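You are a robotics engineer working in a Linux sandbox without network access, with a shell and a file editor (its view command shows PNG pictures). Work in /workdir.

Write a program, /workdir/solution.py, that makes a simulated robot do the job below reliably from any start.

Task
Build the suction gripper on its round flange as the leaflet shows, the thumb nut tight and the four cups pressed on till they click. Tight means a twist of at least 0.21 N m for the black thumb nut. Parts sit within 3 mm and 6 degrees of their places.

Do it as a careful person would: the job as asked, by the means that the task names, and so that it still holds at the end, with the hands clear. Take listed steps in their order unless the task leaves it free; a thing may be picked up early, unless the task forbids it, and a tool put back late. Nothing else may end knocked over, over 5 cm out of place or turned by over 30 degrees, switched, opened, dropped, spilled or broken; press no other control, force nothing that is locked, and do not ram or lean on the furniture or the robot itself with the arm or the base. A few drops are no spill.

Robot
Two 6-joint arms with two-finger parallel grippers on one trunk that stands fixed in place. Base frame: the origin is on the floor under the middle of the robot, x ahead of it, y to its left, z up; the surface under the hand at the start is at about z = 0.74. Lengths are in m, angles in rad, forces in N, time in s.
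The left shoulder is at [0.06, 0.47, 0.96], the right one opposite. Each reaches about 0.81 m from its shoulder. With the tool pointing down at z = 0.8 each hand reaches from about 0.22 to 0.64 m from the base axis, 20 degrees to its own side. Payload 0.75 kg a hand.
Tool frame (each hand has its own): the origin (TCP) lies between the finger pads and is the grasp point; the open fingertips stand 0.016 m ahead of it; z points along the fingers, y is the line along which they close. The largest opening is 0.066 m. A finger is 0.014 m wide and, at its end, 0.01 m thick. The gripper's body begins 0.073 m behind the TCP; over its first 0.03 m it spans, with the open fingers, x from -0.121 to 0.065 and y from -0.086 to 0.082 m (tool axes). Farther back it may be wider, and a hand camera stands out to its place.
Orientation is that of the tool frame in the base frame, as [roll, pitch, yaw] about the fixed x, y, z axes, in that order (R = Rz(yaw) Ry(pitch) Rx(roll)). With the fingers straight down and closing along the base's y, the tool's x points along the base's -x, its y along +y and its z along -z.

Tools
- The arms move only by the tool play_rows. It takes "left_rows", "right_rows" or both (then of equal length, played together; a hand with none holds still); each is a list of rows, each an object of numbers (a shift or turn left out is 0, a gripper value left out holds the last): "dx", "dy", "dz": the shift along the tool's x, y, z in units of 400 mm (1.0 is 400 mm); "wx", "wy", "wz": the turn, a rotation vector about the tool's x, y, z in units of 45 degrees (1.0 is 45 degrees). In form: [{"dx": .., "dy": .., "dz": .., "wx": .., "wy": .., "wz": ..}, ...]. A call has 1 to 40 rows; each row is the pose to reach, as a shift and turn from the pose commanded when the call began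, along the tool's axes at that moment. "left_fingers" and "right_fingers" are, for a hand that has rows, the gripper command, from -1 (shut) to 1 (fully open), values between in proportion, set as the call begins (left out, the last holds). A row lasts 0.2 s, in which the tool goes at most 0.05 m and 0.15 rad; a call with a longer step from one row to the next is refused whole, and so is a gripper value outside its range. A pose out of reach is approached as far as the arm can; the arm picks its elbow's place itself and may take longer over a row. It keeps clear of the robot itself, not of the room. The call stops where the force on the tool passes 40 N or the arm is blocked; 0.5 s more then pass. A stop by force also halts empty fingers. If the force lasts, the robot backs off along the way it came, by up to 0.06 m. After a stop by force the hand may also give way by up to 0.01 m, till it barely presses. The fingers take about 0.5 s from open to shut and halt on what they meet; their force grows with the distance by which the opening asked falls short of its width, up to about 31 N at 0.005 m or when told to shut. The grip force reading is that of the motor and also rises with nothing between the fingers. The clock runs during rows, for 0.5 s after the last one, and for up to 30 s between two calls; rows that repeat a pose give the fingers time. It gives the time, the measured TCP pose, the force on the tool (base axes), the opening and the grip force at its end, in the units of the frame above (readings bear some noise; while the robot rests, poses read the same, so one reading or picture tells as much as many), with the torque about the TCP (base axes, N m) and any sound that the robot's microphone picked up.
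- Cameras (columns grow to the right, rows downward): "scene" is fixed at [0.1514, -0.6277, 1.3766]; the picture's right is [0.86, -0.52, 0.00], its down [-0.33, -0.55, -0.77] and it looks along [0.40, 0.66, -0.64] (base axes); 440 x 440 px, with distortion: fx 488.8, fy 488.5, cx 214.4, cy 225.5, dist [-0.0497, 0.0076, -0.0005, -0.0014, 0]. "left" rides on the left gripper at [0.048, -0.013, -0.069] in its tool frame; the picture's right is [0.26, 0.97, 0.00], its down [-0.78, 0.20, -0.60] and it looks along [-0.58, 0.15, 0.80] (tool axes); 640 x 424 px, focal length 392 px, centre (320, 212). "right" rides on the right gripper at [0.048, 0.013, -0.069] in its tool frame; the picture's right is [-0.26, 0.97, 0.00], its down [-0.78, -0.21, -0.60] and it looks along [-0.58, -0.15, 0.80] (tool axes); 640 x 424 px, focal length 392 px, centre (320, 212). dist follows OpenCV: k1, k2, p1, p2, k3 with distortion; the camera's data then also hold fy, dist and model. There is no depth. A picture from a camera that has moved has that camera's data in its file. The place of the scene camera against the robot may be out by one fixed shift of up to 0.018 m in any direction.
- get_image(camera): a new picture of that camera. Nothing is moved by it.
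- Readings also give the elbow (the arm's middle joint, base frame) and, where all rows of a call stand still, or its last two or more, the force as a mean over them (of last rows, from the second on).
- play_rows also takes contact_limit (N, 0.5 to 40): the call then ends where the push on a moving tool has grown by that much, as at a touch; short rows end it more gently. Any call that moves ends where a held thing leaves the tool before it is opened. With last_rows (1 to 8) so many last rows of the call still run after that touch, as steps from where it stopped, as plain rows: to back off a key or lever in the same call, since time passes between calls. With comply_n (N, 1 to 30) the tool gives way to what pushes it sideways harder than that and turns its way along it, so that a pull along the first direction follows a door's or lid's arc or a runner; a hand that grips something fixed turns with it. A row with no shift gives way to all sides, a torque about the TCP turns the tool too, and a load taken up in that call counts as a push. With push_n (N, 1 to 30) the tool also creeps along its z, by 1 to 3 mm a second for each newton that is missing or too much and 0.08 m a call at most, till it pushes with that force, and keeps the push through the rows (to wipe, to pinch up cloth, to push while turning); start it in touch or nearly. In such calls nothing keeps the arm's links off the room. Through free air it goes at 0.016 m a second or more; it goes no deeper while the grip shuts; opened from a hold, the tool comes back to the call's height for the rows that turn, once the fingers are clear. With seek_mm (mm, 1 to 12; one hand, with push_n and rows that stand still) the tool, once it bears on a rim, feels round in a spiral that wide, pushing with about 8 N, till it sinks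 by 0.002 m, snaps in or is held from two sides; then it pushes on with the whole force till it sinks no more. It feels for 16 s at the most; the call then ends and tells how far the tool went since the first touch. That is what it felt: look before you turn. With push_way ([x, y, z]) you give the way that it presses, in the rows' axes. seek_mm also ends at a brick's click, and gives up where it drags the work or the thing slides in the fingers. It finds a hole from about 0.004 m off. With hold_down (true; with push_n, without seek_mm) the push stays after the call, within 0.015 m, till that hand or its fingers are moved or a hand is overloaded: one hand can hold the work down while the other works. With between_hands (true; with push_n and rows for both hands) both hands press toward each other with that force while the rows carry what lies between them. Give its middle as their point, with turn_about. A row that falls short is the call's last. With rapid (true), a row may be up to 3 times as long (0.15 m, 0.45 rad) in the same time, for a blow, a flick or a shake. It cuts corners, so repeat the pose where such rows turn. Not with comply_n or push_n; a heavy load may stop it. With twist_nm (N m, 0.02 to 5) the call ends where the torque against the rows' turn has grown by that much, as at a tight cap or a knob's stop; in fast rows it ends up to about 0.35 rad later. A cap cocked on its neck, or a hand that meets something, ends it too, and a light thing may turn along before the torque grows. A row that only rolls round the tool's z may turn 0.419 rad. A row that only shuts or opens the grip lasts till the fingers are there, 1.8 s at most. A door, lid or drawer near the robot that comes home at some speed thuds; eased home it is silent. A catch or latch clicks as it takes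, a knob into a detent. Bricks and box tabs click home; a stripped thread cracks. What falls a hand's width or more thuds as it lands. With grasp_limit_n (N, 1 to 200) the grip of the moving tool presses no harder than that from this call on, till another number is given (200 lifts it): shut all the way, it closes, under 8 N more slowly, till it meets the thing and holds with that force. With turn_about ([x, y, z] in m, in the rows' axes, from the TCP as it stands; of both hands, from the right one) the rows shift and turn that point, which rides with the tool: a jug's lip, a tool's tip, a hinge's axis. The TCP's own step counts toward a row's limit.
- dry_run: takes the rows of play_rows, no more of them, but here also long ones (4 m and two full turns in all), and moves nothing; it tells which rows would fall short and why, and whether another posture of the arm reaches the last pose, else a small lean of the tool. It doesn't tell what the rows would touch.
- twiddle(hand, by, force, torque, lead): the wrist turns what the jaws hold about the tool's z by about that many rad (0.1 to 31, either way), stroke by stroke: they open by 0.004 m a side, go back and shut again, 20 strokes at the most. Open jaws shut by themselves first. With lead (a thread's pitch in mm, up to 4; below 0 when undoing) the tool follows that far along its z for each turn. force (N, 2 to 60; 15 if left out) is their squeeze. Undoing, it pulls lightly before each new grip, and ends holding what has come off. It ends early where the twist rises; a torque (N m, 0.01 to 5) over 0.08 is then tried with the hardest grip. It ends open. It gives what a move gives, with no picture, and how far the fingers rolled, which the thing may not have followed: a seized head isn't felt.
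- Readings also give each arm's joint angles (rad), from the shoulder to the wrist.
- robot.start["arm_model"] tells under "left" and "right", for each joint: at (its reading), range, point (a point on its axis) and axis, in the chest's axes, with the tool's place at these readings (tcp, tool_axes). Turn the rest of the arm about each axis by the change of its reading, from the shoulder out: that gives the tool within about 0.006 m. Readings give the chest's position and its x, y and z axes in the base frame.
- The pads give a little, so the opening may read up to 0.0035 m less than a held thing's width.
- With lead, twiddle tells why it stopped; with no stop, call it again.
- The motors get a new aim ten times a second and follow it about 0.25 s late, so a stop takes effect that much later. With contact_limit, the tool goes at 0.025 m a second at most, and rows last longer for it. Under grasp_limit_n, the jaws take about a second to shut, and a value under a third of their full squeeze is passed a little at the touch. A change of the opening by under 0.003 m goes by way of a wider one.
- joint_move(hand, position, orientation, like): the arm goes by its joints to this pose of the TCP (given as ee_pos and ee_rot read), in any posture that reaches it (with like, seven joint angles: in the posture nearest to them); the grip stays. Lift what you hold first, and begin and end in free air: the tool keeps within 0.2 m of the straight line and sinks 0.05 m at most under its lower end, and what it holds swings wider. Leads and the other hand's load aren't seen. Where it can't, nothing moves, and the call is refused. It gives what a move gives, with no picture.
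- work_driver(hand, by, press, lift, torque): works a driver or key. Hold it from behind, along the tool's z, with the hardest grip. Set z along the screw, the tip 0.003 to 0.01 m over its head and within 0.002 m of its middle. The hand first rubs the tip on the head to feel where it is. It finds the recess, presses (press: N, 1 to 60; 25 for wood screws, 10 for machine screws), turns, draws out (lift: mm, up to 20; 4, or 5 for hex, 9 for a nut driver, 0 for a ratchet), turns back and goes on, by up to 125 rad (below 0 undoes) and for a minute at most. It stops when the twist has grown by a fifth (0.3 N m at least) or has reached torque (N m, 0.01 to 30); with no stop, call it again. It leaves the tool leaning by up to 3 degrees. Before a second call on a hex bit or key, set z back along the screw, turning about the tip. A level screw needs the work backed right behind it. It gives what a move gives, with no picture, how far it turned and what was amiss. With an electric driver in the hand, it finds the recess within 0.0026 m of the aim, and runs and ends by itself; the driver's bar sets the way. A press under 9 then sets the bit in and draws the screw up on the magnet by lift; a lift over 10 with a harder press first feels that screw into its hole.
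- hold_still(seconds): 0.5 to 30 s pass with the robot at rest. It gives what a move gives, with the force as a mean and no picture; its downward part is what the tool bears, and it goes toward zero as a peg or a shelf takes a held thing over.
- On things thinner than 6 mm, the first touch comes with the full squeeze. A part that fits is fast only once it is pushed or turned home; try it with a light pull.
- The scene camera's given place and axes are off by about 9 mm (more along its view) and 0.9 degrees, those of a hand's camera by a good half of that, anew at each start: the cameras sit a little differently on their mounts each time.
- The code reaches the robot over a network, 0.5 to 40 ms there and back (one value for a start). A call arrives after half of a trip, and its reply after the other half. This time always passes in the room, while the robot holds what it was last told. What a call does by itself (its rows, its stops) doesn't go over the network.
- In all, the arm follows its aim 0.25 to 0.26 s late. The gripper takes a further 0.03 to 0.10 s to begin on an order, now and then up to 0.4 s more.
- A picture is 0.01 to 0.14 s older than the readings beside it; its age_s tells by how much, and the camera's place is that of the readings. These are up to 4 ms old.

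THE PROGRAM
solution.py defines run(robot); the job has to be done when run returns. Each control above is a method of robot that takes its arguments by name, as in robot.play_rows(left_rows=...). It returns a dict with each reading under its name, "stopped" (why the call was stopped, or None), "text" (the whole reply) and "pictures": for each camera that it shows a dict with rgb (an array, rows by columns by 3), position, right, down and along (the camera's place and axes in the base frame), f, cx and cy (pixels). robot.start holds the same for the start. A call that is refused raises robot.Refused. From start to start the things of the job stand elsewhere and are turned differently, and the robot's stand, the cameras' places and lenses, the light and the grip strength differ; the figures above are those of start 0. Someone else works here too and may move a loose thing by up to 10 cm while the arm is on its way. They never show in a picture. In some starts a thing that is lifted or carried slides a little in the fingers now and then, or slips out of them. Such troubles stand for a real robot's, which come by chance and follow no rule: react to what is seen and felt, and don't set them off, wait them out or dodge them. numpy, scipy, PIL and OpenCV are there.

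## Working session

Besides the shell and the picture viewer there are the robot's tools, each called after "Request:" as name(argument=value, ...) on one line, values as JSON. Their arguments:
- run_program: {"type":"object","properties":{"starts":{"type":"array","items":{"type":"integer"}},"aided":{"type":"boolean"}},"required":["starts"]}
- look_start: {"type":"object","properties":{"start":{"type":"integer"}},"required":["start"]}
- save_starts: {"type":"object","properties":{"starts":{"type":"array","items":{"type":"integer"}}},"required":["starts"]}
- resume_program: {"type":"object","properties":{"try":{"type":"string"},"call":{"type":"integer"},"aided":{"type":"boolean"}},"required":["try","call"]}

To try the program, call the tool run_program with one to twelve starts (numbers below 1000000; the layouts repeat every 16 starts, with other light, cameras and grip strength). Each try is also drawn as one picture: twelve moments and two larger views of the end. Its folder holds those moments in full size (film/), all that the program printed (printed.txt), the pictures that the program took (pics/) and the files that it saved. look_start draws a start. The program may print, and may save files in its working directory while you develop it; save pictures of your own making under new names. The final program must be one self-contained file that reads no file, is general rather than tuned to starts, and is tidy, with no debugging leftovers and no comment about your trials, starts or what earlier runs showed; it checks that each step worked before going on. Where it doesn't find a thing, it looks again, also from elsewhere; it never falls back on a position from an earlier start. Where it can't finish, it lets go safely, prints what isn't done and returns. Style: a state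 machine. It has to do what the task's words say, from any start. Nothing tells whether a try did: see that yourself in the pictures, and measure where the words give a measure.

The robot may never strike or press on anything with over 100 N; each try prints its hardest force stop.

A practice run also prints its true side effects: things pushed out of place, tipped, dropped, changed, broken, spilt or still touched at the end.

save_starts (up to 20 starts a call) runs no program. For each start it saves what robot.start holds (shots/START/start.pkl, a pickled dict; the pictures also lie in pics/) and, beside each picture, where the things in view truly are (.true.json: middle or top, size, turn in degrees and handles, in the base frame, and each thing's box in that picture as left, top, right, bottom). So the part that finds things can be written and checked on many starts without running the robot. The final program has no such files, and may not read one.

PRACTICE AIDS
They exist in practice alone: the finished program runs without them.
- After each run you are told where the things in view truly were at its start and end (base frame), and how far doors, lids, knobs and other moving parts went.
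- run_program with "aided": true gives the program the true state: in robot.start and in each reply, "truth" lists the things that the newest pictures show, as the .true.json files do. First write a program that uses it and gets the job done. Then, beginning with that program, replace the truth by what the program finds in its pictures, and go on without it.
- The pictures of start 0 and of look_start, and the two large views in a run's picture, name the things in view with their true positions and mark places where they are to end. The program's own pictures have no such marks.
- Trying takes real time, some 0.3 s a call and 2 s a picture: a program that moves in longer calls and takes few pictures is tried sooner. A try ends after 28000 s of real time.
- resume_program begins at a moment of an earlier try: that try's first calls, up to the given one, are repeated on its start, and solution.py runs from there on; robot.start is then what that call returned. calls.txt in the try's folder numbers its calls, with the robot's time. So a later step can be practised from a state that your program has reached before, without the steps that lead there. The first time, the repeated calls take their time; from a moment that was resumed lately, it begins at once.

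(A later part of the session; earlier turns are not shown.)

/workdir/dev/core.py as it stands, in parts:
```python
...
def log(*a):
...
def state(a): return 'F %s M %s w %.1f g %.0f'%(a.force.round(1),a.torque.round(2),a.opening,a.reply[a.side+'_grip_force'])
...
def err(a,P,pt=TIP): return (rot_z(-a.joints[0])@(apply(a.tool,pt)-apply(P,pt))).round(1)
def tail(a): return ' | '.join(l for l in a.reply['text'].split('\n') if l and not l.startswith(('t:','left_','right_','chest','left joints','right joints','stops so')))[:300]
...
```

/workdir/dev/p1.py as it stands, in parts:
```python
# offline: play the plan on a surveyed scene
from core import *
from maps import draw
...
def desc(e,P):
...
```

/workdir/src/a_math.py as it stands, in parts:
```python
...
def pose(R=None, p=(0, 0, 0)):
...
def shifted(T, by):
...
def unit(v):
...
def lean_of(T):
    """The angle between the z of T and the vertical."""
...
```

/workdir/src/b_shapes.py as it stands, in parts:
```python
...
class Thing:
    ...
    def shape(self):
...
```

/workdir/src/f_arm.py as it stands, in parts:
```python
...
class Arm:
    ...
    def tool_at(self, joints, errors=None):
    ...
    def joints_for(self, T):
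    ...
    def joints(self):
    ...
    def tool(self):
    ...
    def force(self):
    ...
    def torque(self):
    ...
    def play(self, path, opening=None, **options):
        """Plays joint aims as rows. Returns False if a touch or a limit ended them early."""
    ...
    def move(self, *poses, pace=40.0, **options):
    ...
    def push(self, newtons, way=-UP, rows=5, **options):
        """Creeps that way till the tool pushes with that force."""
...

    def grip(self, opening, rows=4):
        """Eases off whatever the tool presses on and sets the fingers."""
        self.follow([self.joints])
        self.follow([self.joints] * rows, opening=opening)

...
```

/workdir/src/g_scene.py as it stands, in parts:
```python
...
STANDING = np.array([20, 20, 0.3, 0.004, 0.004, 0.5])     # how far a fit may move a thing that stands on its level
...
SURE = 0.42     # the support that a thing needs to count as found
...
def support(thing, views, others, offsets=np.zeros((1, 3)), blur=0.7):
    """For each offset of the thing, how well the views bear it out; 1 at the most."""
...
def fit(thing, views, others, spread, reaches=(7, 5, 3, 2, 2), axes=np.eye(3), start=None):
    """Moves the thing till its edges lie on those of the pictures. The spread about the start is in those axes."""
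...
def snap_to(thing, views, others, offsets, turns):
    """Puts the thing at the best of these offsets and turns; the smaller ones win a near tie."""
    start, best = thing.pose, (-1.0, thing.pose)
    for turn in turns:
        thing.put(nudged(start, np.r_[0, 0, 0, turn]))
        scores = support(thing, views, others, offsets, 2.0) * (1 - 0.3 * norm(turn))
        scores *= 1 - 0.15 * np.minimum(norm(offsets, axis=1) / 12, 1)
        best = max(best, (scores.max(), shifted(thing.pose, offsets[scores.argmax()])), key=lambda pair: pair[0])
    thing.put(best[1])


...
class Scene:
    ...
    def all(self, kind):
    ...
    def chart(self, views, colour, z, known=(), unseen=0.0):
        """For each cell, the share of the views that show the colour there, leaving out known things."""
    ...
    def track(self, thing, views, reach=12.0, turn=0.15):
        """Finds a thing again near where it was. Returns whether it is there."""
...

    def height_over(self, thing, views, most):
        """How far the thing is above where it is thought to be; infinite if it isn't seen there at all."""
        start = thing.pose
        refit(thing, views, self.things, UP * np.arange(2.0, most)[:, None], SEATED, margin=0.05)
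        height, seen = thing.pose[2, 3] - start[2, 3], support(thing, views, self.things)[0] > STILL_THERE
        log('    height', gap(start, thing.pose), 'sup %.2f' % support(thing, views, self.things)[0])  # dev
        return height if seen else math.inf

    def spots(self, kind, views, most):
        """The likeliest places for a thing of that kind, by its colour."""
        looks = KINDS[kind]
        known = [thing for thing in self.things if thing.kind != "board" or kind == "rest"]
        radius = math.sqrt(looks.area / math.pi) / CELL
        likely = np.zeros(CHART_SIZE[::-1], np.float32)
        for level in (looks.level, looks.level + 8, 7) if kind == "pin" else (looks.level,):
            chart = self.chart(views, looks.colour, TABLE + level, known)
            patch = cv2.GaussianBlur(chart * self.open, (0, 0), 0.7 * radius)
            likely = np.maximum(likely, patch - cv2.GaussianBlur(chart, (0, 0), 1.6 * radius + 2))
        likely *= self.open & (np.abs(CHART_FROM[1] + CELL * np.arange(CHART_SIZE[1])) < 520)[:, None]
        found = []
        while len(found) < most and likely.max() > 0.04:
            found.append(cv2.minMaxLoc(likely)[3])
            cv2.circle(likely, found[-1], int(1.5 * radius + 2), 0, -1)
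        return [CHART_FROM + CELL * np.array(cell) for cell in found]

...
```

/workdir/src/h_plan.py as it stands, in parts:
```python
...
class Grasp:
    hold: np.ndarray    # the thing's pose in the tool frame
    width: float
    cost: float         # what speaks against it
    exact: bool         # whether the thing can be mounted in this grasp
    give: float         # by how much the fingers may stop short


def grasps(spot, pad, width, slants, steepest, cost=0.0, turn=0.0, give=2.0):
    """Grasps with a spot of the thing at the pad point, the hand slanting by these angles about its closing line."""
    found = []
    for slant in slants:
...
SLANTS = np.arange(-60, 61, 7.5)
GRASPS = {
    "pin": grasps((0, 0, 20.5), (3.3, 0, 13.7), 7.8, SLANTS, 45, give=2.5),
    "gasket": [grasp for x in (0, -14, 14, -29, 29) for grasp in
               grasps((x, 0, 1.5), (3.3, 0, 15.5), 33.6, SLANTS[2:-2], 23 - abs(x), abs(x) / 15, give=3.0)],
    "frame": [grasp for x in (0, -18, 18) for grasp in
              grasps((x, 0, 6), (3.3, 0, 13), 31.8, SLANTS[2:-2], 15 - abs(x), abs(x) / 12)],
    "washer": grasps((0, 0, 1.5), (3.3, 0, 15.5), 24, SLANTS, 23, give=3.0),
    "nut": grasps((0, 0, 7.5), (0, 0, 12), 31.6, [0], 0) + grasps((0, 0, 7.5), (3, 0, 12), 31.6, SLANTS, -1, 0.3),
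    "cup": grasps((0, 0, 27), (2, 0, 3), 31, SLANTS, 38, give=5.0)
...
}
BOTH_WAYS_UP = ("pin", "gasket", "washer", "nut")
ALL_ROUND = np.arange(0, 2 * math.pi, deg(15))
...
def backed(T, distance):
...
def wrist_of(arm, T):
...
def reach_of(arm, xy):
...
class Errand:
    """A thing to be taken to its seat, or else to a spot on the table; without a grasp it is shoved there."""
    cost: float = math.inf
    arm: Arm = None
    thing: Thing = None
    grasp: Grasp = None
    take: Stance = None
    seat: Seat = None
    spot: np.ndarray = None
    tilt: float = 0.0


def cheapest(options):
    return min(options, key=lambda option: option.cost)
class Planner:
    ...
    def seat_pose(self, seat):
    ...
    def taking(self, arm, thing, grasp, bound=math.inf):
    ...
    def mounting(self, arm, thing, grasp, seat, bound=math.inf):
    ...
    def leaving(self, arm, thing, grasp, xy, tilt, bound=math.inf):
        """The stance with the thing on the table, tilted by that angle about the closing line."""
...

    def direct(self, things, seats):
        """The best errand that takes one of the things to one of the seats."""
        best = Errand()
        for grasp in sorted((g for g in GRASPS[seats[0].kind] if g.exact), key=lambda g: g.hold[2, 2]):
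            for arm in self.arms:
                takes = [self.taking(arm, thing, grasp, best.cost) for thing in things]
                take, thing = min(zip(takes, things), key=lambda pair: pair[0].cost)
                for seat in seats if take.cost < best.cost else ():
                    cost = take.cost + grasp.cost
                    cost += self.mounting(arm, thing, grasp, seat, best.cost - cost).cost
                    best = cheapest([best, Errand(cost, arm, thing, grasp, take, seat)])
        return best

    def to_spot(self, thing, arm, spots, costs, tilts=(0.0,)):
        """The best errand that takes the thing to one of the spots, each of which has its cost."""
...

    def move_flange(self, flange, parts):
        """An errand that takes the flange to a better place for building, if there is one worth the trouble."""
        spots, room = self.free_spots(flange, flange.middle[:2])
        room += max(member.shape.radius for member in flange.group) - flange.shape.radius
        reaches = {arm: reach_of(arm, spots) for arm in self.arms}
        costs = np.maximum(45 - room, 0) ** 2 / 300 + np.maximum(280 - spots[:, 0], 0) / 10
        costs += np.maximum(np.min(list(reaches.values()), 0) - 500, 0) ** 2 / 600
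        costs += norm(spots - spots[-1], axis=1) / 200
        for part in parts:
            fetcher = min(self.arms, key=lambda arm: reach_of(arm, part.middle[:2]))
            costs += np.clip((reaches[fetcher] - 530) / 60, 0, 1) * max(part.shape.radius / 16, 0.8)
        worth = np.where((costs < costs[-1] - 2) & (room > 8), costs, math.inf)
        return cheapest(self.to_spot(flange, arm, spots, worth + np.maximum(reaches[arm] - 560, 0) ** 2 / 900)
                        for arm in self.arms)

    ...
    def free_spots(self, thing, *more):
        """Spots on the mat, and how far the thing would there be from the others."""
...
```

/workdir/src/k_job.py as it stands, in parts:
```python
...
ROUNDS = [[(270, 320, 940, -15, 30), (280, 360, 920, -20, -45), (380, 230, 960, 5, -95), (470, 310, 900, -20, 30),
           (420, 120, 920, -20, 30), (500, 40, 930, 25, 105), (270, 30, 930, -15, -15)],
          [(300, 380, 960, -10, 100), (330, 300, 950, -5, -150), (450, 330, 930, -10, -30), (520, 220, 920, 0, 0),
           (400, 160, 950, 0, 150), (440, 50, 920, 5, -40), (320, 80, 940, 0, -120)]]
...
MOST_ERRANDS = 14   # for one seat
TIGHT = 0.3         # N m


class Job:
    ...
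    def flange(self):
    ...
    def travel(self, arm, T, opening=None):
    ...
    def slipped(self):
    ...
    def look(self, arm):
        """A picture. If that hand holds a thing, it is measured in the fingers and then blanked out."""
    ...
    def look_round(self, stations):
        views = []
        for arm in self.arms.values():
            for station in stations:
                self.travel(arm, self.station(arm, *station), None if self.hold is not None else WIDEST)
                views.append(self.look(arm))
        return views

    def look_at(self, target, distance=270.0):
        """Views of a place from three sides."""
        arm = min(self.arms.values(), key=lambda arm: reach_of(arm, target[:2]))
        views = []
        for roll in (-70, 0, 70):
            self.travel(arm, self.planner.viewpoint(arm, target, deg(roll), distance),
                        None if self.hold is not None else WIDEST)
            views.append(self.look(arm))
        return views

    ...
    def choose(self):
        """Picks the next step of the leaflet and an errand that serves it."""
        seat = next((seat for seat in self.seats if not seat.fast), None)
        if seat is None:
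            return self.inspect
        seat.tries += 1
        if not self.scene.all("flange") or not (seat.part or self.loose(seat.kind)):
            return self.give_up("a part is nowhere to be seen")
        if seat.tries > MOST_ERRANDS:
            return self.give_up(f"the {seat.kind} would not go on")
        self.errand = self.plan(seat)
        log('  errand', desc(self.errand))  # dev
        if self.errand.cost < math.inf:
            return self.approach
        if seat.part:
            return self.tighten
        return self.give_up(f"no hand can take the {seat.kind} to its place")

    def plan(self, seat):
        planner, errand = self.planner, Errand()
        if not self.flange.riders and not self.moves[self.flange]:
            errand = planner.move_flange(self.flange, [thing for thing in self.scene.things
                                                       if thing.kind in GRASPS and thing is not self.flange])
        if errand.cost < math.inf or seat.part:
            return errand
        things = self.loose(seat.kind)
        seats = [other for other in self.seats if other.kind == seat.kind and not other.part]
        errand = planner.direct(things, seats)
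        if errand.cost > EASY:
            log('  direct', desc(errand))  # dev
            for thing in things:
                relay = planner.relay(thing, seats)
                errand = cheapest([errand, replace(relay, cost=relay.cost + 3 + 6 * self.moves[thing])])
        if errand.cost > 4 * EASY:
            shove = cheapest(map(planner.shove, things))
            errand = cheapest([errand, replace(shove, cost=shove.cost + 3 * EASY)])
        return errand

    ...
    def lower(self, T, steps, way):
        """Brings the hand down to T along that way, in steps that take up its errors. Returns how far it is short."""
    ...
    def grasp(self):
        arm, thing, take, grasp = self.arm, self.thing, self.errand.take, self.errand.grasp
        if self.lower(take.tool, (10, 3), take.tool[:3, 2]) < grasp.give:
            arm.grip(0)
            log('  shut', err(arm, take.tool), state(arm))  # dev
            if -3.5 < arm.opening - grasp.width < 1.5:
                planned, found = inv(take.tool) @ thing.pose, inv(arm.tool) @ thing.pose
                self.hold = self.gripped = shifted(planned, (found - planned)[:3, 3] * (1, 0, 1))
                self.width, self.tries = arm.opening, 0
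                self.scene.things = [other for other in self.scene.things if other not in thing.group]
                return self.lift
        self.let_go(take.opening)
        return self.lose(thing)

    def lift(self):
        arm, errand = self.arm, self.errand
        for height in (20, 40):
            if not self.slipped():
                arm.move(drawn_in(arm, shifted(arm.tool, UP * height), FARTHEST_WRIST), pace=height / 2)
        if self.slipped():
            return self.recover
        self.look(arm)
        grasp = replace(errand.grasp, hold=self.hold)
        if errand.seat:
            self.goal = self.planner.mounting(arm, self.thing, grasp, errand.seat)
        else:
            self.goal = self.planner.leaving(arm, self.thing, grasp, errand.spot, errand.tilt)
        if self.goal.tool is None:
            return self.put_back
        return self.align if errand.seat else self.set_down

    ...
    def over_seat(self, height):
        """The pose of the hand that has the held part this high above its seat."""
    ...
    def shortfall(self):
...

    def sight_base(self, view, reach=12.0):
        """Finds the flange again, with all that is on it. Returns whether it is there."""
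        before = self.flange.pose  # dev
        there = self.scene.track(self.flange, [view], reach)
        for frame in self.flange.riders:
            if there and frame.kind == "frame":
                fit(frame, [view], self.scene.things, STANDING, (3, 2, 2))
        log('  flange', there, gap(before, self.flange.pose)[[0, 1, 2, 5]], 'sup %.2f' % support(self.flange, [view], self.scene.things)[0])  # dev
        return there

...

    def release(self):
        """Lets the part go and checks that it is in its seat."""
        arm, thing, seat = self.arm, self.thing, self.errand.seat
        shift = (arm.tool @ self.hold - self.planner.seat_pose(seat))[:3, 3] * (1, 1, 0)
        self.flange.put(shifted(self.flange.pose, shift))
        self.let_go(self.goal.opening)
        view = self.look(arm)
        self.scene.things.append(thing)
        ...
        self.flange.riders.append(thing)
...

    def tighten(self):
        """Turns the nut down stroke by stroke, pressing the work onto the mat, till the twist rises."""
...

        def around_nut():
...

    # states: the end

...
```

Request:
run_program(starts=[18])

```text
start 18: the program ran to its end; ended at 1275 s after 822 calls; force stops 0; side effects: none; picture: runs/018_start18/film.png
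truly, at the start (base frame, m): gripper flange middle [0.368, 0.046, 0.777], turned 32.0 degrees; dowel pin middle [0.247, 0.043, 0.755], turned -23.0 degrees; dowel pin middle [0.332, 0.138, 0.755], turned 18.0 degrees; red gasket middle [0.306, 0.281, 0.742], turned 72.0 degrees; blue cup frame middle [0.473, 0.257, 0.758], turned 18.0 degrees; thick washer middle [0.518, 0.087, 0.742], turned -165.0 degrees; black thumb nut middle [0.293, -0.271, 0.747], turned -96.0 degrees; orange suction cup middle [0.372, -0.347, 0.754], turned -77.0 degrees; orange suction cup middle [0.449, -0.332, 0.754], turned 84.0 degrees; orange suction cup middle [0.553, -0.181, 0.754], turned 131.0 degrees; orange suction cup middle [0.54, 0.03, 0.754], turned -111.0 degrees; wooden rest block middle [0.325, 0.2, 0.747], turned -90.0 degrees; wooden parts board middle [0.435, -0.175, 0.749], turned -90.0 degrees
truly, at the end (base frame, m): gripper flange middle [0.365, 0.023, 0.777], turned -117.0 degrees; dowel pin middle [0.377, 0.047, 0.783], turned 82.0 degrees; red gasket middle [0.365, 0.023, 0.784], turned 63.0 degrees; blue cup frame middle [0.365, 0.024, 0.804], turned 64.0 degrees; black thumb nut middle [0.365, 0.023, 0.809], turned 36.0 degrees; orange suction cup middle [0.372, -0.347, 0.754], turned -77.0 degrees; orange suction cup middle [0.457, -0.33, 0.754], turned 95.0 degrees; orange suction cup middle [0.553, -0.181, 0.754], turned 131.0 degrees; orange suction cup middle [0.54, 0.03, 0.754], turned -111.0 degrees; red mushroom head middle [0.345, 0.56, 0.754], turned -90.0 degrees; new element middle [0.395, -0.59, 0.767], turned -90.0 degrees; wooden rest block middle [0.325, 0.2, 0.747], turned -90.0 degrees; white fuse middle [0.47, 0.573, 0.765], turned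 -90.0 degrees; orange lamp lens middle [0.31, 0.63, 0.751], turned -90.0 degrees; grey fuse cap middle [0.38, 0.63, 0.754], turned -90.0 degrees; white fuse middle [0.47, 0.613, 0.765], turned -90.0 degrees
Not done: cup, cup, cup, cup (the cup would not go on).
```

```bash
cd /workdir/runs/018_start18; grep -v -E "snap|refit|   down|in hand|== (lift|grasp|approach|align|insert|release)|seen True" log.txt | cut -c1-200 | sed -n '15,175p'
```

```text
== choose 31 t 71
  errand l pin    (324,138) cost 0.2 take 0.1 lean 0 open 16 slant 0 -> seat
  shut [0.9 0.3 0.2] F [-1.2  1.3  0.8] M [-0.04 -0.05  0.01] w 6.5 g 33
  flange True [-0.42   0.19  -0.087  0.004] sup 0.81
  flange True [ 0.038 -0.263 -0.089 -0.005] sup 0.78
  push 4 short 0.1 [1.7 0.2 0.1] F [-3.9  4.7  9.8] M [0.22 0.1  0.02] w 6.5 g 33 
  flange True [ 0.233 -0.663  0.047  0.021] sup 0.72
    height [ 0.092 -0.086  0.154 -0.001  0.001  0.   ] sup 0.51
  CHECK pin 0.15366270587196595
== choose 58 t 130
  errand l pin    (239,44) cost 0.4 take 0.2 lean 7 open 16 slant 7 -> seat
  shut [-0.2  0.6  0.1] F [-1.   0.9 -0.9] M [-0.03 -0.01  0.03] w 6.8 g 34
  flange True [ 0.069 -0.05  -0.023 -0.   ] sup 0.86
  flange True [-0.022  0.028 -0.055  0.   ] sup 0.86
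  push 4 short 12.9 [ 4.9  0.8 12.9] F [-2.4  1.9  8.9] M [ 0.02  0.   -0.01] w 6.8 g 33 
  SEEK short 12.9 [-0.8 -6.8 12.9] F [ 3.2 -5.2  5.3] M [-0.06 -0.06  0.01] w 6.8 g 33 the left tool went since the first touch: [-0.0091, -0.001, -0.0001]
  push 4 short 13.0 [-1.3 -6.6 13. ] F [ 3.1 -5.6  6. ] M [-0.02  0.03 -0.01] w 6.8 g 33 
  SEEK short 12.9 [ -7.6 -11.2  12.9] F [-1.4 -1.2  3.2] M [-0.08 -0.08  0.01] w 6.8 g 33 the left tool went since the first touch: [-0.0074, 0.0018, 0.0]
  push 4 short 13.0 [-6.3 -9.9 13. ] F [-1.2 -0.9  7.5] M [ 0.08  0.11 -0.01] w 6.8 g 33 
  flange True [ 0.161  0.222 -0.007  0.   ] sup 0.87
  flange True [-0.331 -0.156 -0.04  -0.   ] sup 0.86
  push 4 short 12.1 [ 1.6 -0.1 12.1] F [-3.4  3.2  6.7] M [0.09 0.05 0.  ] w 6.8 g 33 
  push 4 short -0.8 [ 2.7 -0.3 -0.8] F [-1.2  2.7 11.7] M [0.18 0.11 0.02] w 6.8 g 33 
  flange True [-0.228  1.062 -0.097 -0.017] sup 0.85
    height [ 0.094 -0.026 -0.262 -0.    -0.001 -0.   ] sup 0.69
  CHECK pin -0.26233965201925
== choose 99 t 190
  errand l gasket (298,281) cost 0.5 take 0.4 lean 0 open 16 slant 0 -> seat
  shut [ 2.1 -0.6  0.8] F [-1.2  1.1  0.3] M [-0.04 -0.1  -0.02] w 33.0 g 33
  flange True [-0.752 -0.324 -0.032 -0.008] sup 0.71
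  flange True [0.393 0.649 0.117 0.012] sup 0.73
  push 4 short 8.8 [0.8 0.  8.8] F [ 1. -2.  2.] M [ 0.1   0.05 -0.01] w 33.0 g 33 
  push 4 short 0.8 [ 1.5 -0.3  0.8] F [-0.2  1.   8.6] M [0.18 0.29 0.03] w 33.0 g 33 
  flange True [-0.094  0.719  0.069  0.002] sup 0.83
    height [ 0.111 -0.147  0.61  -0.     0.001 -0.001] sup 0.77
  CHECK gasket 0.6102160359740765
== choose 128 t 231
  errand l frame  (466,257) cost 0.2 take 0.1 lean 0 open 15 slant 0 -> seat
  shut [-0.   0.1 -0.2] F [-1.9  0.9  0.1] M [-0.09 -0.08  0.  ] w 31.7 g 33
  flange True [-0.24   0.542  0.005  0.002] sup 0.66
  flange True [-0.558  0.1   -0.052  0.003] sup 0.72
  push 4 short 28.3 [ 1.8 -0.1 28.3] F [-1.9  2.1  3.5] M [-0.05  0.    0.03] w 31.7 g 33 
  SEEK short 1.0 [1.8 0.2 1. ] F [-0.5 -0.9  1.5] M [-0.02  0.1   0.01] w 31.7 g 33 the left tool went since the first touch: [0.0, 0.0001, -0.0274] | stopped in row 5 (left hand): it sank and bears a
  push 4 short 1.0 [2.2 0.1 1. ] F [-1.5  2.5  3.4] M [-0.01  0.13 -0.01] w 31.7 g 33 
  flange True [0.039 0.56  0.142 0.002] sup 0.69
    height [-0.032 -0.139  0.963 -0.002  0.002  0.001] sup 0.64
  CHECK frame 0.963173031721908
== choose 157 t 274
  errand l washer (510,87) cost 2.4 take 1.5 lean 15 open 16 slant 14 -> seat
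  seen False [0. 0. 0.] sup 0.01
== find 161 t 281
   found washer [457.9 141.  742.2] lean 0
== choose 168 t 300
  errand l washer (457,141) cost 0.4 take 0.3 lean 0 open 16 slant 0 -> seat
  shut [ 0.8 -0.2 -0.8] F [-0.9  2.1  0.5] M [-0.03 -0.07  0.03] w 22.7 g 33
  flange True [-0.355 -0.113 -0.078 -0.   ] sup 0.77
  flange True [ 0.004  0.188 -0.032 -0.003] sup 0.80
  push 4 short 1.3 [ 0.6 -0.1  1.3] F [0.3 0.6 1.9] M [0.11 0.1  0.01] w 22.7 g 33 
  flange True [-0.089  0.692  0.127 -0.001] sup 0.75
    height [-0.01  -0.193  0.822  0.001 -0.001 -0.   ] sup 0.73
  CHECK washer 0.8217311233545388
== choose 196 t 343
  direct none
  errand r nut    (284,-269) cost 6.4 take 0.4 lean 0 open 16 slant 0 -> (array([265., -20.]), 0.0)
  shut [ 0.6  0.6 -0.3] F [ 0.1  0.4 -0.3] M [-0.07  0.04  0.03] w 30.5 g 33
== set_down 209 t 364
  set down True [ 0.2  0.2 -0. ] sup 0.47
== choose 219 t 376
  direct none
  errand l nut    (265,-19) cost 12.7 take 3.1 lean 0 open 10 slant 0 -> (array([265., 110.]), 0.0)
  shut [ 0.2 -0.4  0.2] F [-1.   2.9  0.8] M [-0.09 -0.09  0.02] w 30.1 g 33
== set_down 232 t 402
  set down True [ 0.  -0.2  0.1] sup 0.49
== choose 242 t 414
  errand l nut    (265,111) cost 0.1 take 0.1 lean 0 open 16 slant 0 -> seat
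  shut [-1.2 -1.   0. ] F [-0.2  0.7  1.5] M [ 0.05  0.03 -0.01] w 30.0 g 33
  flange True [-0.04  -0.145 -0.028 -0.002] sup 0.66
  flange True [ 0.065  0.112 -0.131 -0.   ] sup 0.69
  push 4 short 7.2 [ 0.6 -0.3  7.2] F [0.7 0.3 7.8] M [ 0.17 -0.12 -0.02] w 30.0 g 33 
  flange True [-0.031  0.344 -0.067 -0.009] sup 0.48
    height [ 0.091  0.075  3.916 -0.    -0.002 -0.   ] sup 0.59
  CHECK nut 3.9159298317807725
== choose 268 t 440
  errand none
== tighten 268 t 440
  flange True [-1.509  0.87   0.092  0.002] sup 0.63
    height [-0.035  0.055  7.637 -0.001  0.001  0.   ] sup 0.57
  nut 0 7.637377350086695
  shut [-0.9  0.6 -1.5] F [ 0.3 -0.3  0.3] M [-0.13  0.11  0.06] w 30.7 g 33
   roll True q5 -1.35 [ 1.1  1.1 -2.2] F [-1.7  2.6 12.4] M [0.38 0.18 0.02] w 30.7 g 33 
   roll True q5 -0.01 [ 1.9  0.  -2.5] F [-0.6  1.8 10.7] M [0.13 0.3  0.02] w 30.6 g 33 
   roll True q5 1.35 [ 1.2 -1.  -3. ] F [-3.9  3.9  9.9] M [0.04 0.15 0.08] w 30.6 g 33 
   roll True q5 2.70 [ 0.4 -0.2 -3.2] F [-0.6  0.9  5.9] M [-0.17  0.12  0.08] w 30.6 g 33 
  flange True [ 1.242 -1.21  -0.1    0.003] sup 0.68
    height [-0.019  0.039  6.971 -0.002 -0.001 -0.   ] sup 0.54
  nut 1 6.970956792760489
  shut [ 0.2  1.3 -0.3] F [ 0.7 -2.2  6.3] M [ 0.2   0.06 -0.04] w 30.0 g 33
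   roll True q5 -1.36 [ 0.9  1.4 -0.7] F [-2.5  2.2  9.9] M [0.1  0.27 0.04] w 30.0 g 34 
   roll True q5 -0.01 [ 2.1  1.4 -1. ] F [-3.6  5.   9.1] M [-0.22  0.08  0.05] w 30.0 g 33 
   roll True q5 1.35 [ 2.   1.1 -1.4] F [-2.1  2.   4.3] M [-0.02  0.26  0.03] w 29.9 g 32 
   roll True q5 2.70 [ 1.9  1.3 -1.6] F [-2.5  2.3  3.6] M [-0.39  0.04  0.04] w 29.9 g 33 
  flange True [ 2.649 -0.529 -0.04  -0.022] sup 0.68
    height [ 0.016 -0.028  6.004  0.001 -0.001 -0.   ] sup 0.56
  nut 2 6.004485989473437
  shut [-1.6  0.5 -1.5] F [-0.2 -0.7  1.5] M [ 0.16  0.   -0.04] w 30.8 g 33
   roll True q5 -1.36 [ 1.8  1.3 -2.2] F [ 1.5 -1.1  7.5] M [0.36 0.25 0.09] w 30.8 g 33 
   roll True q5 -0.01 [ 3.3 -0.9 -2.6] F [-1.   2.2  6.1] M [-0.06  0.2   0.05] w 30.5 g 33 
   roll True q5 1.34 [ 1.7 -2.5 -3. ] F [-0.8  0.2  6.4] M [-0.12  0.1   0.05] w 30.9 g 34 
   roll True q5 2.69 [ 0.3 -1.  -3.5] F [-0.7  0.4  0.6] M [-0.36 -0.04  0.06] w 30.6 g 33 
  flange True [ 0.461 -1.534 -0.016 -0.026] sup 0.71
    height [ 0.059  0.052  5.041  0.001 -0.001  0.   ] sup 0.58
  nut 3 5.041402753088732
  shut [-1.4  0.4 -0.8] F [-0.6  1.3  1.5] M [ 0.01  0.34 -0.01] w 30.5 g 33
   roll True q5 -1.36 [ 2.2  1.3 -1.1] F [0.8 1.3 6.2] M [0.28 0.19 0.02] w 30.5 g 33 
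   roll True q5 -0.01 [ 3.3 -0.3 -1.6] F [-0.7  1.3  8.6] M [0.1  0.29 0.  ] w 30.5 g 34 
   roll True q5 1.34 [ 2.3 -1.8 -2.1] F [-3.2  0.5  9.9] M [0.01 0.13 0.05] w 30.5 g 33 
   roll True q5 2.68 [ 1.6 -0.9 -2.1] F [-3.2  4.1  7.3] M [-0.04  0.24  0.03] w 30.5 g 33 
  flange True [ 1.633 -2.203 -0.053 -0.033] sup 0.73
    height [ 0.003 -0.131  3.007 -0.     0.     0.   ] sup 0.57
  nut 4 3.0070614778486515
  shut [-0.6  0.7  0.3] F [-2.6  4.   0.5] M [-0.31 -0.22  0.02] w 29.9 g 33
   roll True q5 -1.35 [ 2.2  1.3 -0.1] F [-1.9  3.8  5.6] M [0.14 0.17 0.03] w 29.9 g 33 
   roll True q5 -0.00 [ 3.2  0.5 -0.4] F [-0.7  1.8 11.6] M [0.14 0.38 0.06] w 29.9 g 33 
   roll True q5 1.35 [ 2.7 -0.7 -1.1] F [-4.5  5.2  9. ] M [0.05 0.22 0.05] w 29.9 g 33 
   roll True q5 2.70 [ 2.3  0.1 -1.3] F [-2.6  4.2  4.7] M [-0.22  0.2   0.05] w 29.9 g 33 
  flange True [ 2.159 -2.032 -0.071 -0.   ] sup 0.60
    height [ 0.086  0.051  1.423  0.002  0.    -0.   ] sup 0.53
  nut 5 1.4227676238856475
  shut [-0.1  0.4 -0.2] F [0.  0.9 0.6] M [-0.16  0.08 -0.01] w 30.7 g 33
   roll True q5 -1.36 [ 1.   1.2 -0.6] F [ 0.4  0.8 14.9] M [0.34 0.24 0.03] w 30.7 g 33 
   roll True q5 -0.01 [ 1.7 -0.2 -1. ] F [-2.7  4.8  8.5] M [-0.02  0.21  0.02] w 30.7 g 32 
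   roll True q5 1.34 [ 1.2 -0.9 -1.4] F [-3.6  4.7  5.2] M [-0.13  0.09  0.03] w 30.7 g 33 
   roll True q5 2.69 [ 1.  -0.3 -1.7] F [ 1.6 -1.  10.5] M [0.03 0.2  0.06] w 30.7 g 33 
  flange True [ 1.259 -1.352  0.221 -0.067] sup 0.65
    height [ 0.117 -0.03   1.641 -0.    -0.004 -0.   ] sup 0.55
  nut 6 1.6405450562177748
  shut [0.3 0.3 0.4] F [-1.1  0.7  1.9] M [-0.09 -0.03  0.  ] w 30.7 g 33
   roll True q5 -1.36 [ 1.6  0.  -0. ] F [-2.9  3.4  4.1] M [-0.12 -0.26  0.06] w 30.7 g 33 
   roll True q5 -0.01 [ 1.5  0.4 -0.4] F [-2.6  4.4  1.5] M [-0.2  -0.02  0.  ] w 30.7 g 33 
   roll True q5 1.34 [ 2.3  0.7 -0.7] F [-1.7  4.4  9.4] M [0.35 0.32 0.03] w 30.7 g 33 
   roll True q5 2.68 [ 2.8  0.6 -1.2] F [-0.6  2.  11.7] M [0.15 0.23 0.04] w 30.7 g 33 
  flange True [ 1.682 -1.545 -0.155 -0.009] sup 0.71
    height [ 0.034 -0.049  0.346 -0.003 -0.002  0.   ] sup 0.55
  nut 7 0.3460899992691111
  shut [ 1.  -0.4  0. ] F [-2.9  3.   1.2] M [-0.17 -0.26  0.04] w 30.3 g 33
   roll True q5 -1.37 [ 3.3 -0.8 -0.2] F [-1.7  2.2  5.8] M [0.   0.04 0.24] w 30.3 g 33 
   roll True q5 -0.03 [ 6.1 -1.9 -0.5] F [-1.3 -0.5  9. ] M [-0.1   0.13  0.33] w 30.3 g 33 
   roll True q5 1.32 [ 5.6 -4.9 -0.8] F [-1.7 -0.8  9.1] M [-0.04  0.31  0.29] w 30.4 g 33 
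   roll True q5 2.67 [ 5.6 -1.2 -0.9] F [-0.6 -0.9  7.8] M [-0.19  0.11  0.35] w 30.0 g 33 
  flange False [0. 0. 0. 0.] sup 0.01
    height [ 0.082 -0.034  0.002 -0.     0.001  0.   ] sup 0.07
  nut 8 inf
  shut [ 0.1  1.  -1.4] F [ 0.1 -0.5  0.4] M [-0.1   0.09  0.  ] w 30.1 g 34
   roll True q5 -1.36 [ 1.8  1.6 -2.8] F [-0.4  1.1  4.2] M [-0.2  -0.05  0.25] w 29.9 g 33 
   roll True q5 -0.02 [ 3.6  0.5 -3.2] F [ 0.2 -2.   9.3] M [ 0.09 -0.01  0.31] w 29.9 g 32 
   roll True q5 1.33 [ 4.2 -1.1 -3.7] F [ 0.2 -3.3 11.1] M [0.09 0.2  0.34] w 30.2 g 33 
   roll True q5 2.68 [ 3.1  1.4 -3.9] F [-1.9  1.4  7.3] M [-0.06  0.07  0.3 ] w 30.2 g 33 
  flange False [0. 0. 0. 0.] sup -0.00
    height [-0.039 -0.079 -0.21   0.001 -0.    -0.   ] sup 0.05
  nut 9 inf
  shut [-0.2  1.6 -0.4] F [-0.6  0.3  1.4] M [ 0.04 -0.31 -0.01] w 30.1 g 33
```

```bash
cd /workdir/runs/018_start18; grep -v -E "snap|refit|   down|in hand|== (lift|grasp|approach|align|insert|release)|seen True|roll" log.txt | cut -c1-170 | sed -n '/nut 13/,$p' | head -30; grep FINAL log.txt; grep -B3 -A12 "push 4 short 12.9 \[ 4.9" log.txt | grep -v snap| cut -c1-150
```

```text
    down 8 [-0.4  1.3  0.4] fz 1.4
    down 4 [ 0.  -0.9  0.8] fz 0.8
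    down 1.5 [0.9 0.2 1.1] fz 1.6
  push 4 short 12.9 [ 4.9  0.8 12.9] F [-2.4  1.9  8.9] M [ 0.02  0.   -0.01] w 6.8 g 33 
  SEEK short 12.9 [-0.8 -6.8 12.9] F [ 3.2 -5.2  5.3] M [-0.06 -0.06  0.01] w 6.8 g 33 the left tool went since the first touch: [-0.0091, -0.001, -0.
  push 4 short 13.0 [-1.3 -6.6 13. ] F [ 3.1 -5.6  6. ] M [-0.02  0.03 -0.01] w 6.8 g 33 
  SEEK short 12.9 [ -7.6 -11.2  12.9] F [-1.4 -1.2  3.2] M [-0.08 -0.08  0.01] w 6.8 g 33 the left tool went since the first touch: [-0.0074, 0.0018, 
  push 4 short 13.0 [-6.3 -9.9 13. ] F [-1.2 -0.9  7.5] M [ 0.08  0.11 -0.01] w 6.8 g 33 
    refit [-1.  0.  1.] 0.45 0.42
  in hand [-0.074  0.08   0.334 -0.002  0.017  0.   ] w 6.8
== align 84 t 175
    refit [-1.  0.  1.] 0.57 0.58
  in hand [-0.18   0.077  0.145 -0.002  0.006  0.   ] w 6.8
  flange True [ 0.161  0.222 -0.007  0.   ] sup 0.87
```

```bash
cd /workdir/runs/018_start18; grep -v -E "snap|refit|   down|in hand|== (lift|grasp|approach|align|insert|release)|seen True|roll" log.txt | cut -c1-170 | sed -n '/nut 9/,$p' | head -36
```

```text
  nut 9 inf
  shut [-0.2  1.6 -0.4] F [-0.6  0.3  1.4] M [ 0.04 -0.31 -0.01] w 30.1 g 33
  flange False [0. 0. 0. 0.] sup 0.04
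    height [-0.027 -0.072  0.377  0.    -0.     0.   ] sup 0.07
  nut 10 inf
  shut [-0.5  1.6 -0.7] F [-0.1  2.1  1.2] M [ 0.   -0.24 -0.03] w 29.9 g 33
  flange False [0. 0. 0. 0.] sup -0.03
    height [-0.122 -0.105 -0.477 -0.    -0.001 -0.   ] sup 0.07
  nut 11 inf
  shut [ 2.5 -0.7  4.5] F [ 1.9 -3.4  6.1] M [ 0.11  0.14 -0.01] w 0.1 g 23
  flange False [0. 0. 0. 0.] sup -0.03
    height [ 0.058 -0.068 -0.543  0.003 -0.     0.   ] sup 0.08
  nut 12 inf
  shut [-0.2  3.4  0.3] F [-0.1  1.6  1.4] M [ 0.02 -0.29 -0.04] w 30.2 g 33
  flange False [0. 0. 0. 0.] sup 0.01
== choose 482 t 840
  errand r cup    (439,-332) cost 0.1 take 0.0 lean 0 open 16 slant 0 -> seat
  shut [-1.3 -0.3 -0.3] F [0.3 0.1 0.4] M [ 0.    0.02 -0.02] w 30.1 g 33
  flange False [0. 0. 0. 0.] sup 0.02
== put_back 497 t 862
== set_down 497 t 862
  set down True [ 0.7 -0.6 -0. ] sup 0.79
== choose 507 t 876
  errand r cup    (440,-332) cost 0.1 take 0.0 lean 0 open 16 slant 0 -> seat
  shut [ 0.3 -0.1  0. ] F [-0.2  0.1  0.7] M [0.01 0.07 0.01] w 29.9 g 33
  flange False [0. 0. 0. 0.] sup 0.01
== put_back 521 t 891
== set_down 521 t 891
  set down True [-0.1 -0.5  0.1] sup 0.79
== choose 531 t 904
  errand r cup    (440,-332) cost 0.1 take 0.0 lean 0 open 16 slant 0 -> seat
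  shut [ 0.1 -0.6 -0.7] F [-0.9  0.6  0.6] M [0.03 0.   0.  ] w 30.6 g 33
  flange False [0. 0. 0. 0.] sup 0.02
== put_back 545 t 919
== set_down 545 t 919
  set down True [ 1.  -0.6  0.1] sup 0.78
```

```bash
cd /workdir; python3 - <<'EOF'
p='src/h_plan.py'; s=open(p).read()
s=s.replace('''grasps((0, 0, 7.5), (3, 0, 12), 31.6, SLANTS, -1, 0.3),''','''grasps((0, 0, 7.5), (3, 0, 12), 31.6, SLANTS, 30),''')
s=s.replace('''    "nut": grasps((0, 0, 7.5), (0, 0, 12), 31.6, [0], 0) + grasps(''','''    "nut": grasps(''')
s=s.replace('''BOTH_WAYS_UP =''','''SCREWING = grasps((0, 0, 10), (0, 0, 12), 31.6, [0], 0)[0]      # the nut is on the axis that the hand rolls about
BOTH_WAYS_UP =''')
s=s.replace('''    spot: np.ndarray = None
    tilt: float = 0.0

''','''    spot: np.ndarray = None
    tilt: float = 0.0
    left: np.ndarray = None     # the thing's pose there

''')
a=s.index('    def direct(self'); b=s.index('    def move_flange(self')
s=s[:a]+'''    def direct(self, things, seats, bound=math.inf):
        """The best errand that takes one of the things to one of the seats, if one costs less than the bound."""
        best = Errand(bound)
        for grasp in sorted((g for g in GRASPS[seats[0].kind] if g.exact), key=lambda g: g.hold[2, 2]):
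            for arm in self.arms:
                takes = [self.taking(arm, thing, grasp, best.cost) for thing in things]
                take, thing = min(zip(takes, things), key=lambda pair: pair[0].cost)
                for seat in seats if take.cost < best.cost else ():
                    cost = take.cost + grasp.cost
                    cost += self.mounting(arm, thing, grasp, seat, best.cost - cost).cost
                    best = cheapest([best, Errand(cost, arm, thing, grasp, take, seat)])
        return best

    def to_spots(self, thing, arm, spots, costs, tilts=(0.0,)):
        """Errands that take the thing to a few of the best spots, each of which has its cost."""
        takes = [(self.taking(arm, thing, grasp), grasp) for grasp in GRASPS[thing.kind]]
        takes.sort(key=lambda pair: pair[0].cost + pair[1].cost)
        costs = costs.copy()
        for _ in range(6):
            best, spot = Errand(), spots[costs.argmin()]
            for (take, grasp), tilt in product(takes, tilts):
                cost = costs.min() + take.cost + grasp.cost + 2 * tilt
                if cost < best.cost:
                    leave = self.leaving(arm, thing, grasp, spot, tilt, best.cost - cost)
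                    best = cheapest([best, Errand(cost + leave.cost, arm, thing, grasp, take, None, spot, tilt, leave.thing)])
            yield best
            costs[norm(spots - spot, axis=1) < 35] = math.inf

    def relay(self, thing, seats):
        """The best errand that stands the thing in the open; its cost includes that of mounting it from there."""
        spots, room = self.free_spots(thing)
        near = {arm: min(reach_of(arm, self.seat_pose(seat)[:2, 3]) for seat in seats) for arm in self.arms}
        builders = [arm for arm in self.arms if near[arm] <= max(min(near.values()), 550)]
        costs = np.where(room > 8, np.maximum(45 - room, 0) ** 2 / 400, math.inf) + np.maximum(300 - spots[:, 0], 0) / 25
        costs += np.maximum(np.min([reach_of(arm, spots) for arm in builders], 0) - 520, 0) ** 2 / 2500
        costs += norm(spots - thing.middle[:2], axis=1) / 500
        tilts = (0.0, deg(110)) if thing.kind == "cup" and lean_of(thing.pose) > deg(120) else (0.0,)
        errands = [errand for arm in self.arms for errand in
                   self.to_spots(thing, arm, spots, costs + np.maximum(reach_of(arm, spots) - 520, 0) ** 2 / 2500, tilts)]
        best, start = Errand(), thing.pose
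        for errand in sorted(errands, key=lambda errand: errand.cost):
            if errand.cost < best.cost:
                thing.pose = errand.left
                onward = 8 if errand.tilt else self.direct([thing], seats, 15).cost
                best = cheapest([best, replace(errand, cost=errand.cost + onward)])
        thing.pose = start
        return best

'''+s[b:]
s=s.replace('''        return cheapest(self.to_spot(flange, arm, spots, worth + np.maximum(reaches[arm] - 560, 0) ** 2 / 900)
                        for arm in self.arms)''','''        return cheapest(errand for arm in self.arms for errand in
                        self.to_spots(flange, arm, spots, worth + np.maximum(reaches[arm] - 560, 0) ** 2 / 900))''')
open(p,'w').write(s)

p='src/g_scene.py'; s=open(p).read()
s=s.replace("(1 - 0.3 * norm(turn))","(1 - 0.3 * min(norm(turn), 0.2))")
s=s.replace('''    def height_over(self''','''    def regain(self, thing, views):
        """Finds a thing again, with all that is on it, after it has slid or turned far. Returns whether it was found."""
        start, top = thing.pose, max(thing.group, key=lambda member: member.shape.radius)
        middle = top.middle[:2]
        for xy in [middle] + self.spots(top.kind, views, 3, top.pose[2, 3] - TABLE, thing.group):
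            thing.put(shifted(start, np.r_[xy - middle, 0]))
            if self.track(thing, views, 16, math.pi) and support(thing, views, self.things)[0] > SURE:
                return True
        thing.put(start)
        return False

    def height_over(self''')
s=s.replace('''    def spots(self, kind, views, most):
        """The likeliest places for a thing of that kind, by its colour."""
        looks = KINDS[kind]
        known = [thing for thing in self.things if thing.kind != "board" or kind == "rest"]''','''    def spots(self, kind, views, most, height=0.0, ignored=()):
        """The likeliest places for a thing of that kind at that height, by its colour."""
        looks = KINDS[kind]
        known = [thing for thing in self.things if (thing.kind != "board" or kind == "rest") and thing not in ignored]''')
s=s.replace("chart = self.chart(views, looks.colour, TABLE + level, known)","chart = self.chart(views, looks.colour, TABLE + height + level, known)")
open(p,'w').write(s)

p='src/k_job.py'; s=open(p).read()
s=s.replace("relay.cost + 3 + 6 * self.moves[thing]","relay.cost + 1 + 6 * self.moves[thing]")
s=s.replace('''        self.errand = self.plan(seat)
        log('  errand', desc(self.errand))  # dev
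        if self.errand.cost < math.inf:
            return self.approach
        if seat.part:
            return self.tighten
''','''        self.errand = self.plan(seat)
        log('  errand', desc(self.errand))  # dev
        if self.errand.cost < math.inf:
            return self.approach
        if seat.part:
            arm = min(self.arms.values(), key=lambda arm: reach_of(arm, seat.part.middle[:2]))
            self.errand, self.tries = Errand(arm=arm, thing=seat.part, seat=seat), 0
            return self.screw
''')
a=s.index("    def sight_base(self"); b=s.index("    def release(self):")
s=s[:a]+'''    def sight_base(self, view):
        """Finds the flange again, with all that is on it; if need be from other sides. Returns whether the view showed it."""
        before = self.flange.pose  # dev
        there = self.scene.track(self.flange, [view]) and support(self.flange, [view], self.scene.things)[0] > SURE
        log('  flange', there, gap(before, self.flange.pose)[[0, 1, 2, 5]], 'sup %.2f' % support(self.flange, [view], self.scene.things)[0])  # dev
        views = [view] if there else self.look_at(self.flange.middle, arm=self.arm)
        if not there and not self.scene.regain(self.flange, views):
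            views = self.look_round(ROUNDS[0])
            self.scene.regain(self.flange, views)
        if not there: log('  regained', gap(before, self.flange.pose)[[0, 1, 2, 5]], 'sup %.2f' % support(self.flange, views, self.scene.things)[0])  # dev
        for frame in self.flange.riders:
            if frame.kind == "frame":
                fit(frame, views, self.scene.things, STANDING, (3, 2, 2))
        return there

    def align(self):
        """Brings the part over its seat, measuring both in the same pictures."""
        arm, seat = self.arm, self.errand.seat
        self.tries += 1
        if self.tries > 6:
            return self.put_back
        for height in (35, 14):
            if not self.travel(arm, self.over_seat(seat.entry + height)):
                return self.recover if self.slipped() else self.align
            if not self.sight_base(self.look(arm)):
                return self.aim
        return self.insert

    def hover(self):
        """Lowers the part till it is just over the rim, a little on the near side: a push takes the hand outward."""
        arm, seat = self.arm, self.errand.seat
        inward = -0.6 * unit(wrist_of(arm, arm.tool) * (1, 1, 0))
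        for height in (8, 4, 1.5, 1.5, 1.5, 1.5):
            goal = shifted(self.over_seat(seat.entry + height), inward)
            arm.move(goal, pace=8)
            log('    down', height, err(arm, goal, self.hold[:3, 3]), 'fz %.1f' % arm.force[2])  # dev
            if height < 2 and norm(((arm.tool - goal) @ self.hold)[:2, 3]) < 0.9:
                break

    def insert(self):
        """Lowers the part into its seat with a light push, and feels round once if it bears on a rim."""
        arm, seat = self.arm, self.errand.seat
        self.hover()
        clicks, felt, newtons = arm.clicks, False, 3

        def home():
            return arm.clicks > clicks if seat.kind == "cup" else self.shortfall() < seat.enough

        for _ in range(8):
            before = self.shortfall()
            arm.push(newtons, rows=8)
            log('  push', newtons, 'short %.1f' % self.shortfall(), err(arm, self.over_seat(0), self.hold[:3, 3]), state(arm), tail(arm))  # dev
            if seat.kind == "cup" and self.shortfall() < seat.entry - 3:
                newtons = min(newtons + 4, 16)
            elif before - self.shortfall() < 4.5 and not home():
                if not felt:
                    arm.push(3, seek_mm=2)
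                    log('  SEEK', 'short %.1f' % self.shortfall(), err(arm, self.over_seat(0), self.hold[:3, 3]), state(arm), tail(arm))  # dev
                if felt or before - self.shortfall() < 4.5:
                    break
                felt = True
            if home() or self.slipped():
                break
        if self.slipped():
            return self.recover
        self.look(arm)
        if home():
            return self.release
        arm.move(shifted(arm.tool, UP * (seat.entry + 10 - self.shortfall())), pace=8)
        return self.align

'''+s[b:]
s=s.replace('''        self.look(arm)
        grasp = replace(errand.grasp, hold=self.hold)
''','''        self.look(arm)
        return self.aim

    def aim(self):
        """Works out how the hand is to bring the thing where it goes, as it now holds it."""
        arm, errand = self.arm, self.errand
        grasp = replace(errand.grasp, hold=self.hold)
''')
s=s.replace('''    def lift(self):
        arm, errand = self.arm, self.errand''','''    def lift(self):
        arm = self.arm''')
s=s.replace('''    def look_at(self, target, distance=270.0):
        """Views of a place from three sides."""
        arm = min(self.arms.values(), key=lambda arm: reach_of(arm, target[:2]))''','''    def look_at(self, target, distance=270.0, arm=None):
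        """Views of a place from three sides."""
        arm = arm or min(self.arms.values(), key=lambda arm: reach_of(arm, target[:2]))''')
a=s.index("    def tighten(self):"); b=s.index("    # states: the end")
s=s[:a]+'''    # states: the nut

    def around_nut(self):
        """The pose for a stroke, with the hand rolled back as far as it goes."""
        q = self.arm.joints_for(pose(None, self.planner.seat_pose(self.errand.seat)[:3, 3]) @ inv(SCREWING.hold))
        return self.arm.tool_at(np.r_[q[:5], -STROKE / 2])

    def grip_nut(self):
        """Looks at the nut and shuts the fingers on it. Returns whether they hold it."""
        arm = self.arm
        self.tries += 1
        if not (self.travel(arm, backed(self.around_nut(), 30), SCREWING.width + 16) and self.sight_base(self.look(arm))):
            return False
        if self.lower(self.around_nut(), (10, 3), -UP) < 3:
            arm.grip(0)
            log('  shut', err(arm, self.around_nut()), state(arm))  # dev
            if SCREWING.fits(arm.opening):
                return True
        self.leave_nut()
        return False

    def leave_nut(self):
        self.arm.grip(SCREWING.width + 16)
        self.arm.move(backed(self.arm.tool, 30), pace=15)

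    def screw(self):
        """Turns the nut down by one stroke, or till the twist rises."""
        if self.tries > 16:
            return self.choose
        if not self.grip_nut():
            return self.screw
        free = all(self.arm.roll(STROKE / 4, 0.14, 5, SNUG) < SNUG for _ in range(4))
        self.leave_nut()
        return self.screw if free else self.tighten

    def tighten(self):
        """Twists the nut tight, pressing the flange onto the mat so that it doesn't turn along."""
        arm, seat = self.arm, self.errand.seat
        if not self.grip_nut():
            return self.screw
        for newtons in (10, 14, 18):
            arm.push(newtons)
            log('  pushed', err(arm, self.around_nut(), np.zeros(3)), state(arm))  # dev
            twist = arm.roll(0.5, 0.05, newtons, TIGHT + 0.05)
            if twist > TIGHT:
                break
        self.leave_nut()
        views = self.look_at(self.flange.middle, 200.0, arm)
        self.scene.regain(self.flange, views)
        seat.part.pose = self.planner.seat_pose(seat)
        height = self.scene.height_over(seat.part, views, seat.entry)
        log('  TIGHT', twist, height)  # dev
        seat.fast = twist > TIGHT and height < 2.5
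        return self.choose

'''+s[b:]
s=s.replace("TIGHT = 0.3         # N m\n","STROKE = 5.4        # how far the hand rolls with the nut in one grip\nSNUG, TIGHT = 0.17, 0.3     # twists in N m as they are read, which is some 0.04 more than reaches the nut\n")
s=s.replace("if -3.5 < arm.opening - grasp.width < 1.5:","if grasp.fits(arm.opening):")
open(p,'w').write(s)

p='src/h_plan.py'; s=open(p).read()
s=s.replace('''    give: float         # by how much the fingers may stop short

''','''    give: float         # by how much the fingers may stop short

    def fits(self, opening):
        return -3.5 < opening - self.width < 1.5

''')
open(p,'w').write(s)
p='src/f_arm.py'; s=open(p).read()
s=s.replace('''    def grip(self, opening''','''    def roll(self, angle, pace, newtons, twist):
        """Rolls the hand clockwise while it pushes, at most till that twist. Returns the twist that was reached."""
        path = [self.aim + np.r_[np.zeros(5), turn] for turn in np.linspace(0, angle, 1 + math.ceil(angle / pace))[1:]]
        free = self.play(path, push_n=newtons, twist_nm=twist)
        self.aim = self.joints
        log('   roll', free, 'q5 %.2f' % self.joints[5], 'z %.1f' % self.tool[2, 3], state(self), tail(self))  # dev
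        return max(self.torque[2], 0 if free else twist)

    def grip(self, opening''')
open(p,'w').write(s)
EOF
sed -i 's/^from core import \*$/from core import */' dev/p1.py; cd dev; python3 -c "import core"; cat > lg.sh <<'EOF'
#!/bin/bash
# brief log: lg.sh RUN [from-pattern]
grep -v -E "snap|refit|   down|in hand|== (lift|grasp|approach|align|insert|release|aim|choose|set_down|screw)|seen True|flange True|  height|roll True|  shut|set down True|^   (board|flange|frame|gasket|cup|rest|nut|washer|pin) " /workdir/runs/$1/log.txt | sed -E 's/ M \[[^]]* +([-0-9.]+) *\]/ Mz \1/; s/the (left|right) tool went since the first touch/went/; s/([0-9]\.[0-9]{2})[0-9]+/\1/g' | cut -c1-${2:-170}
EOF
chmod +x lg.sh
```

```text
(no output)
```

Request:
run_program(starts=[18])

```text
start 18: the program ran to its end; ended at 636 s after 318 calls; force stops 0; side effects: none; picture: runs/019_start18/film.png
truly, at the start (base frame, m): gripper flange middle [0.368, 0.046, 0.777], turned 32.0 degrees; dowel pin middle [0.247, 0.043, 0.755], turned -23.0 degrees; dowel pin middle [0.332, 0.138, 0.755], turned 18.0 degrees; red gasket middle [0.306, 0.281, 0.742], turned 72.0 degrees; blue cup frame middle [0.473, 0.257, 0.758], turned 18.0 degrees; thick washer middle [0.518, 0.087, 0.742], turned -165.0 degrees; black thumb nut middle [0.293, -0.271, 0.747], turned -96.0 degrees; orange suction cup middle [0.372, -0.347, 0.754], turned -77.0 degrees; orange suction cup middle [0.449, -0.332, 0.754], turned 84.0 degrees; orange suction cup middle [0.553, -0.181, 0.754], turned 131.0 degrees; orange suction cup middle [0.54, 0.03, 0.754], turned -111.0 degrees; wooden rest block middle [0.325, 0.2, 0.747], turned -90.0 degrees; wooden parts board middle [0.435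, -0.175, 0.749], turned -90.0 degrees
truly, at the end (base frame, m): gripper flange middle [0.373, 0.042, 0.777], turned 30.0 degrees; dowel pin middle [0.396, 0.055, 0.783], turned 25.0 degrees; dowel pin middle [0.349, 0.028, 0.783], turned -55.0 degrees; red gasket middle [0.372, 0.042, 0.784], turned -150.0 degrees; blue cup frame middle [0.373, 0.041, 0.804], turned 30.0 degrees; thick washer middle [0.372, 0.041, 0.8], turned -77.0 degrees; black thumb nut middle [0.373, 0.042, 0.817], turned 166.0 degrees; orange suction cup middle [0.372, -0.347, 0.754], turned -77.0 degrees; orange suction cup middle [0.449, -0.332, 0.754], turned 84.0 degrees; orange suction cup middle [0.553, -0.181, 0.754], turned 131.0 degrees; orange suction cup middle [0.54, 0.03, 0.754], turned -111.0 degrees; red mushroom head middle [0.345, 0.56, 0.754], turned -90.0 degrees; new element middle [0.395, -0.59, 0.767], turned -90.0 degrees; wooden rest block middle [0.325, 0.2, 0.747], turned -90.0 degrees; white fuse middle [0.47, 0.573, 0.765], turned -90.0 degrees; orange lamp lens middle [0.31, 0.63, 0.751], turned -90.0 degrees
Not done: nut, cup, cup, cup, cup (a part is nowhere to be seen).
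```

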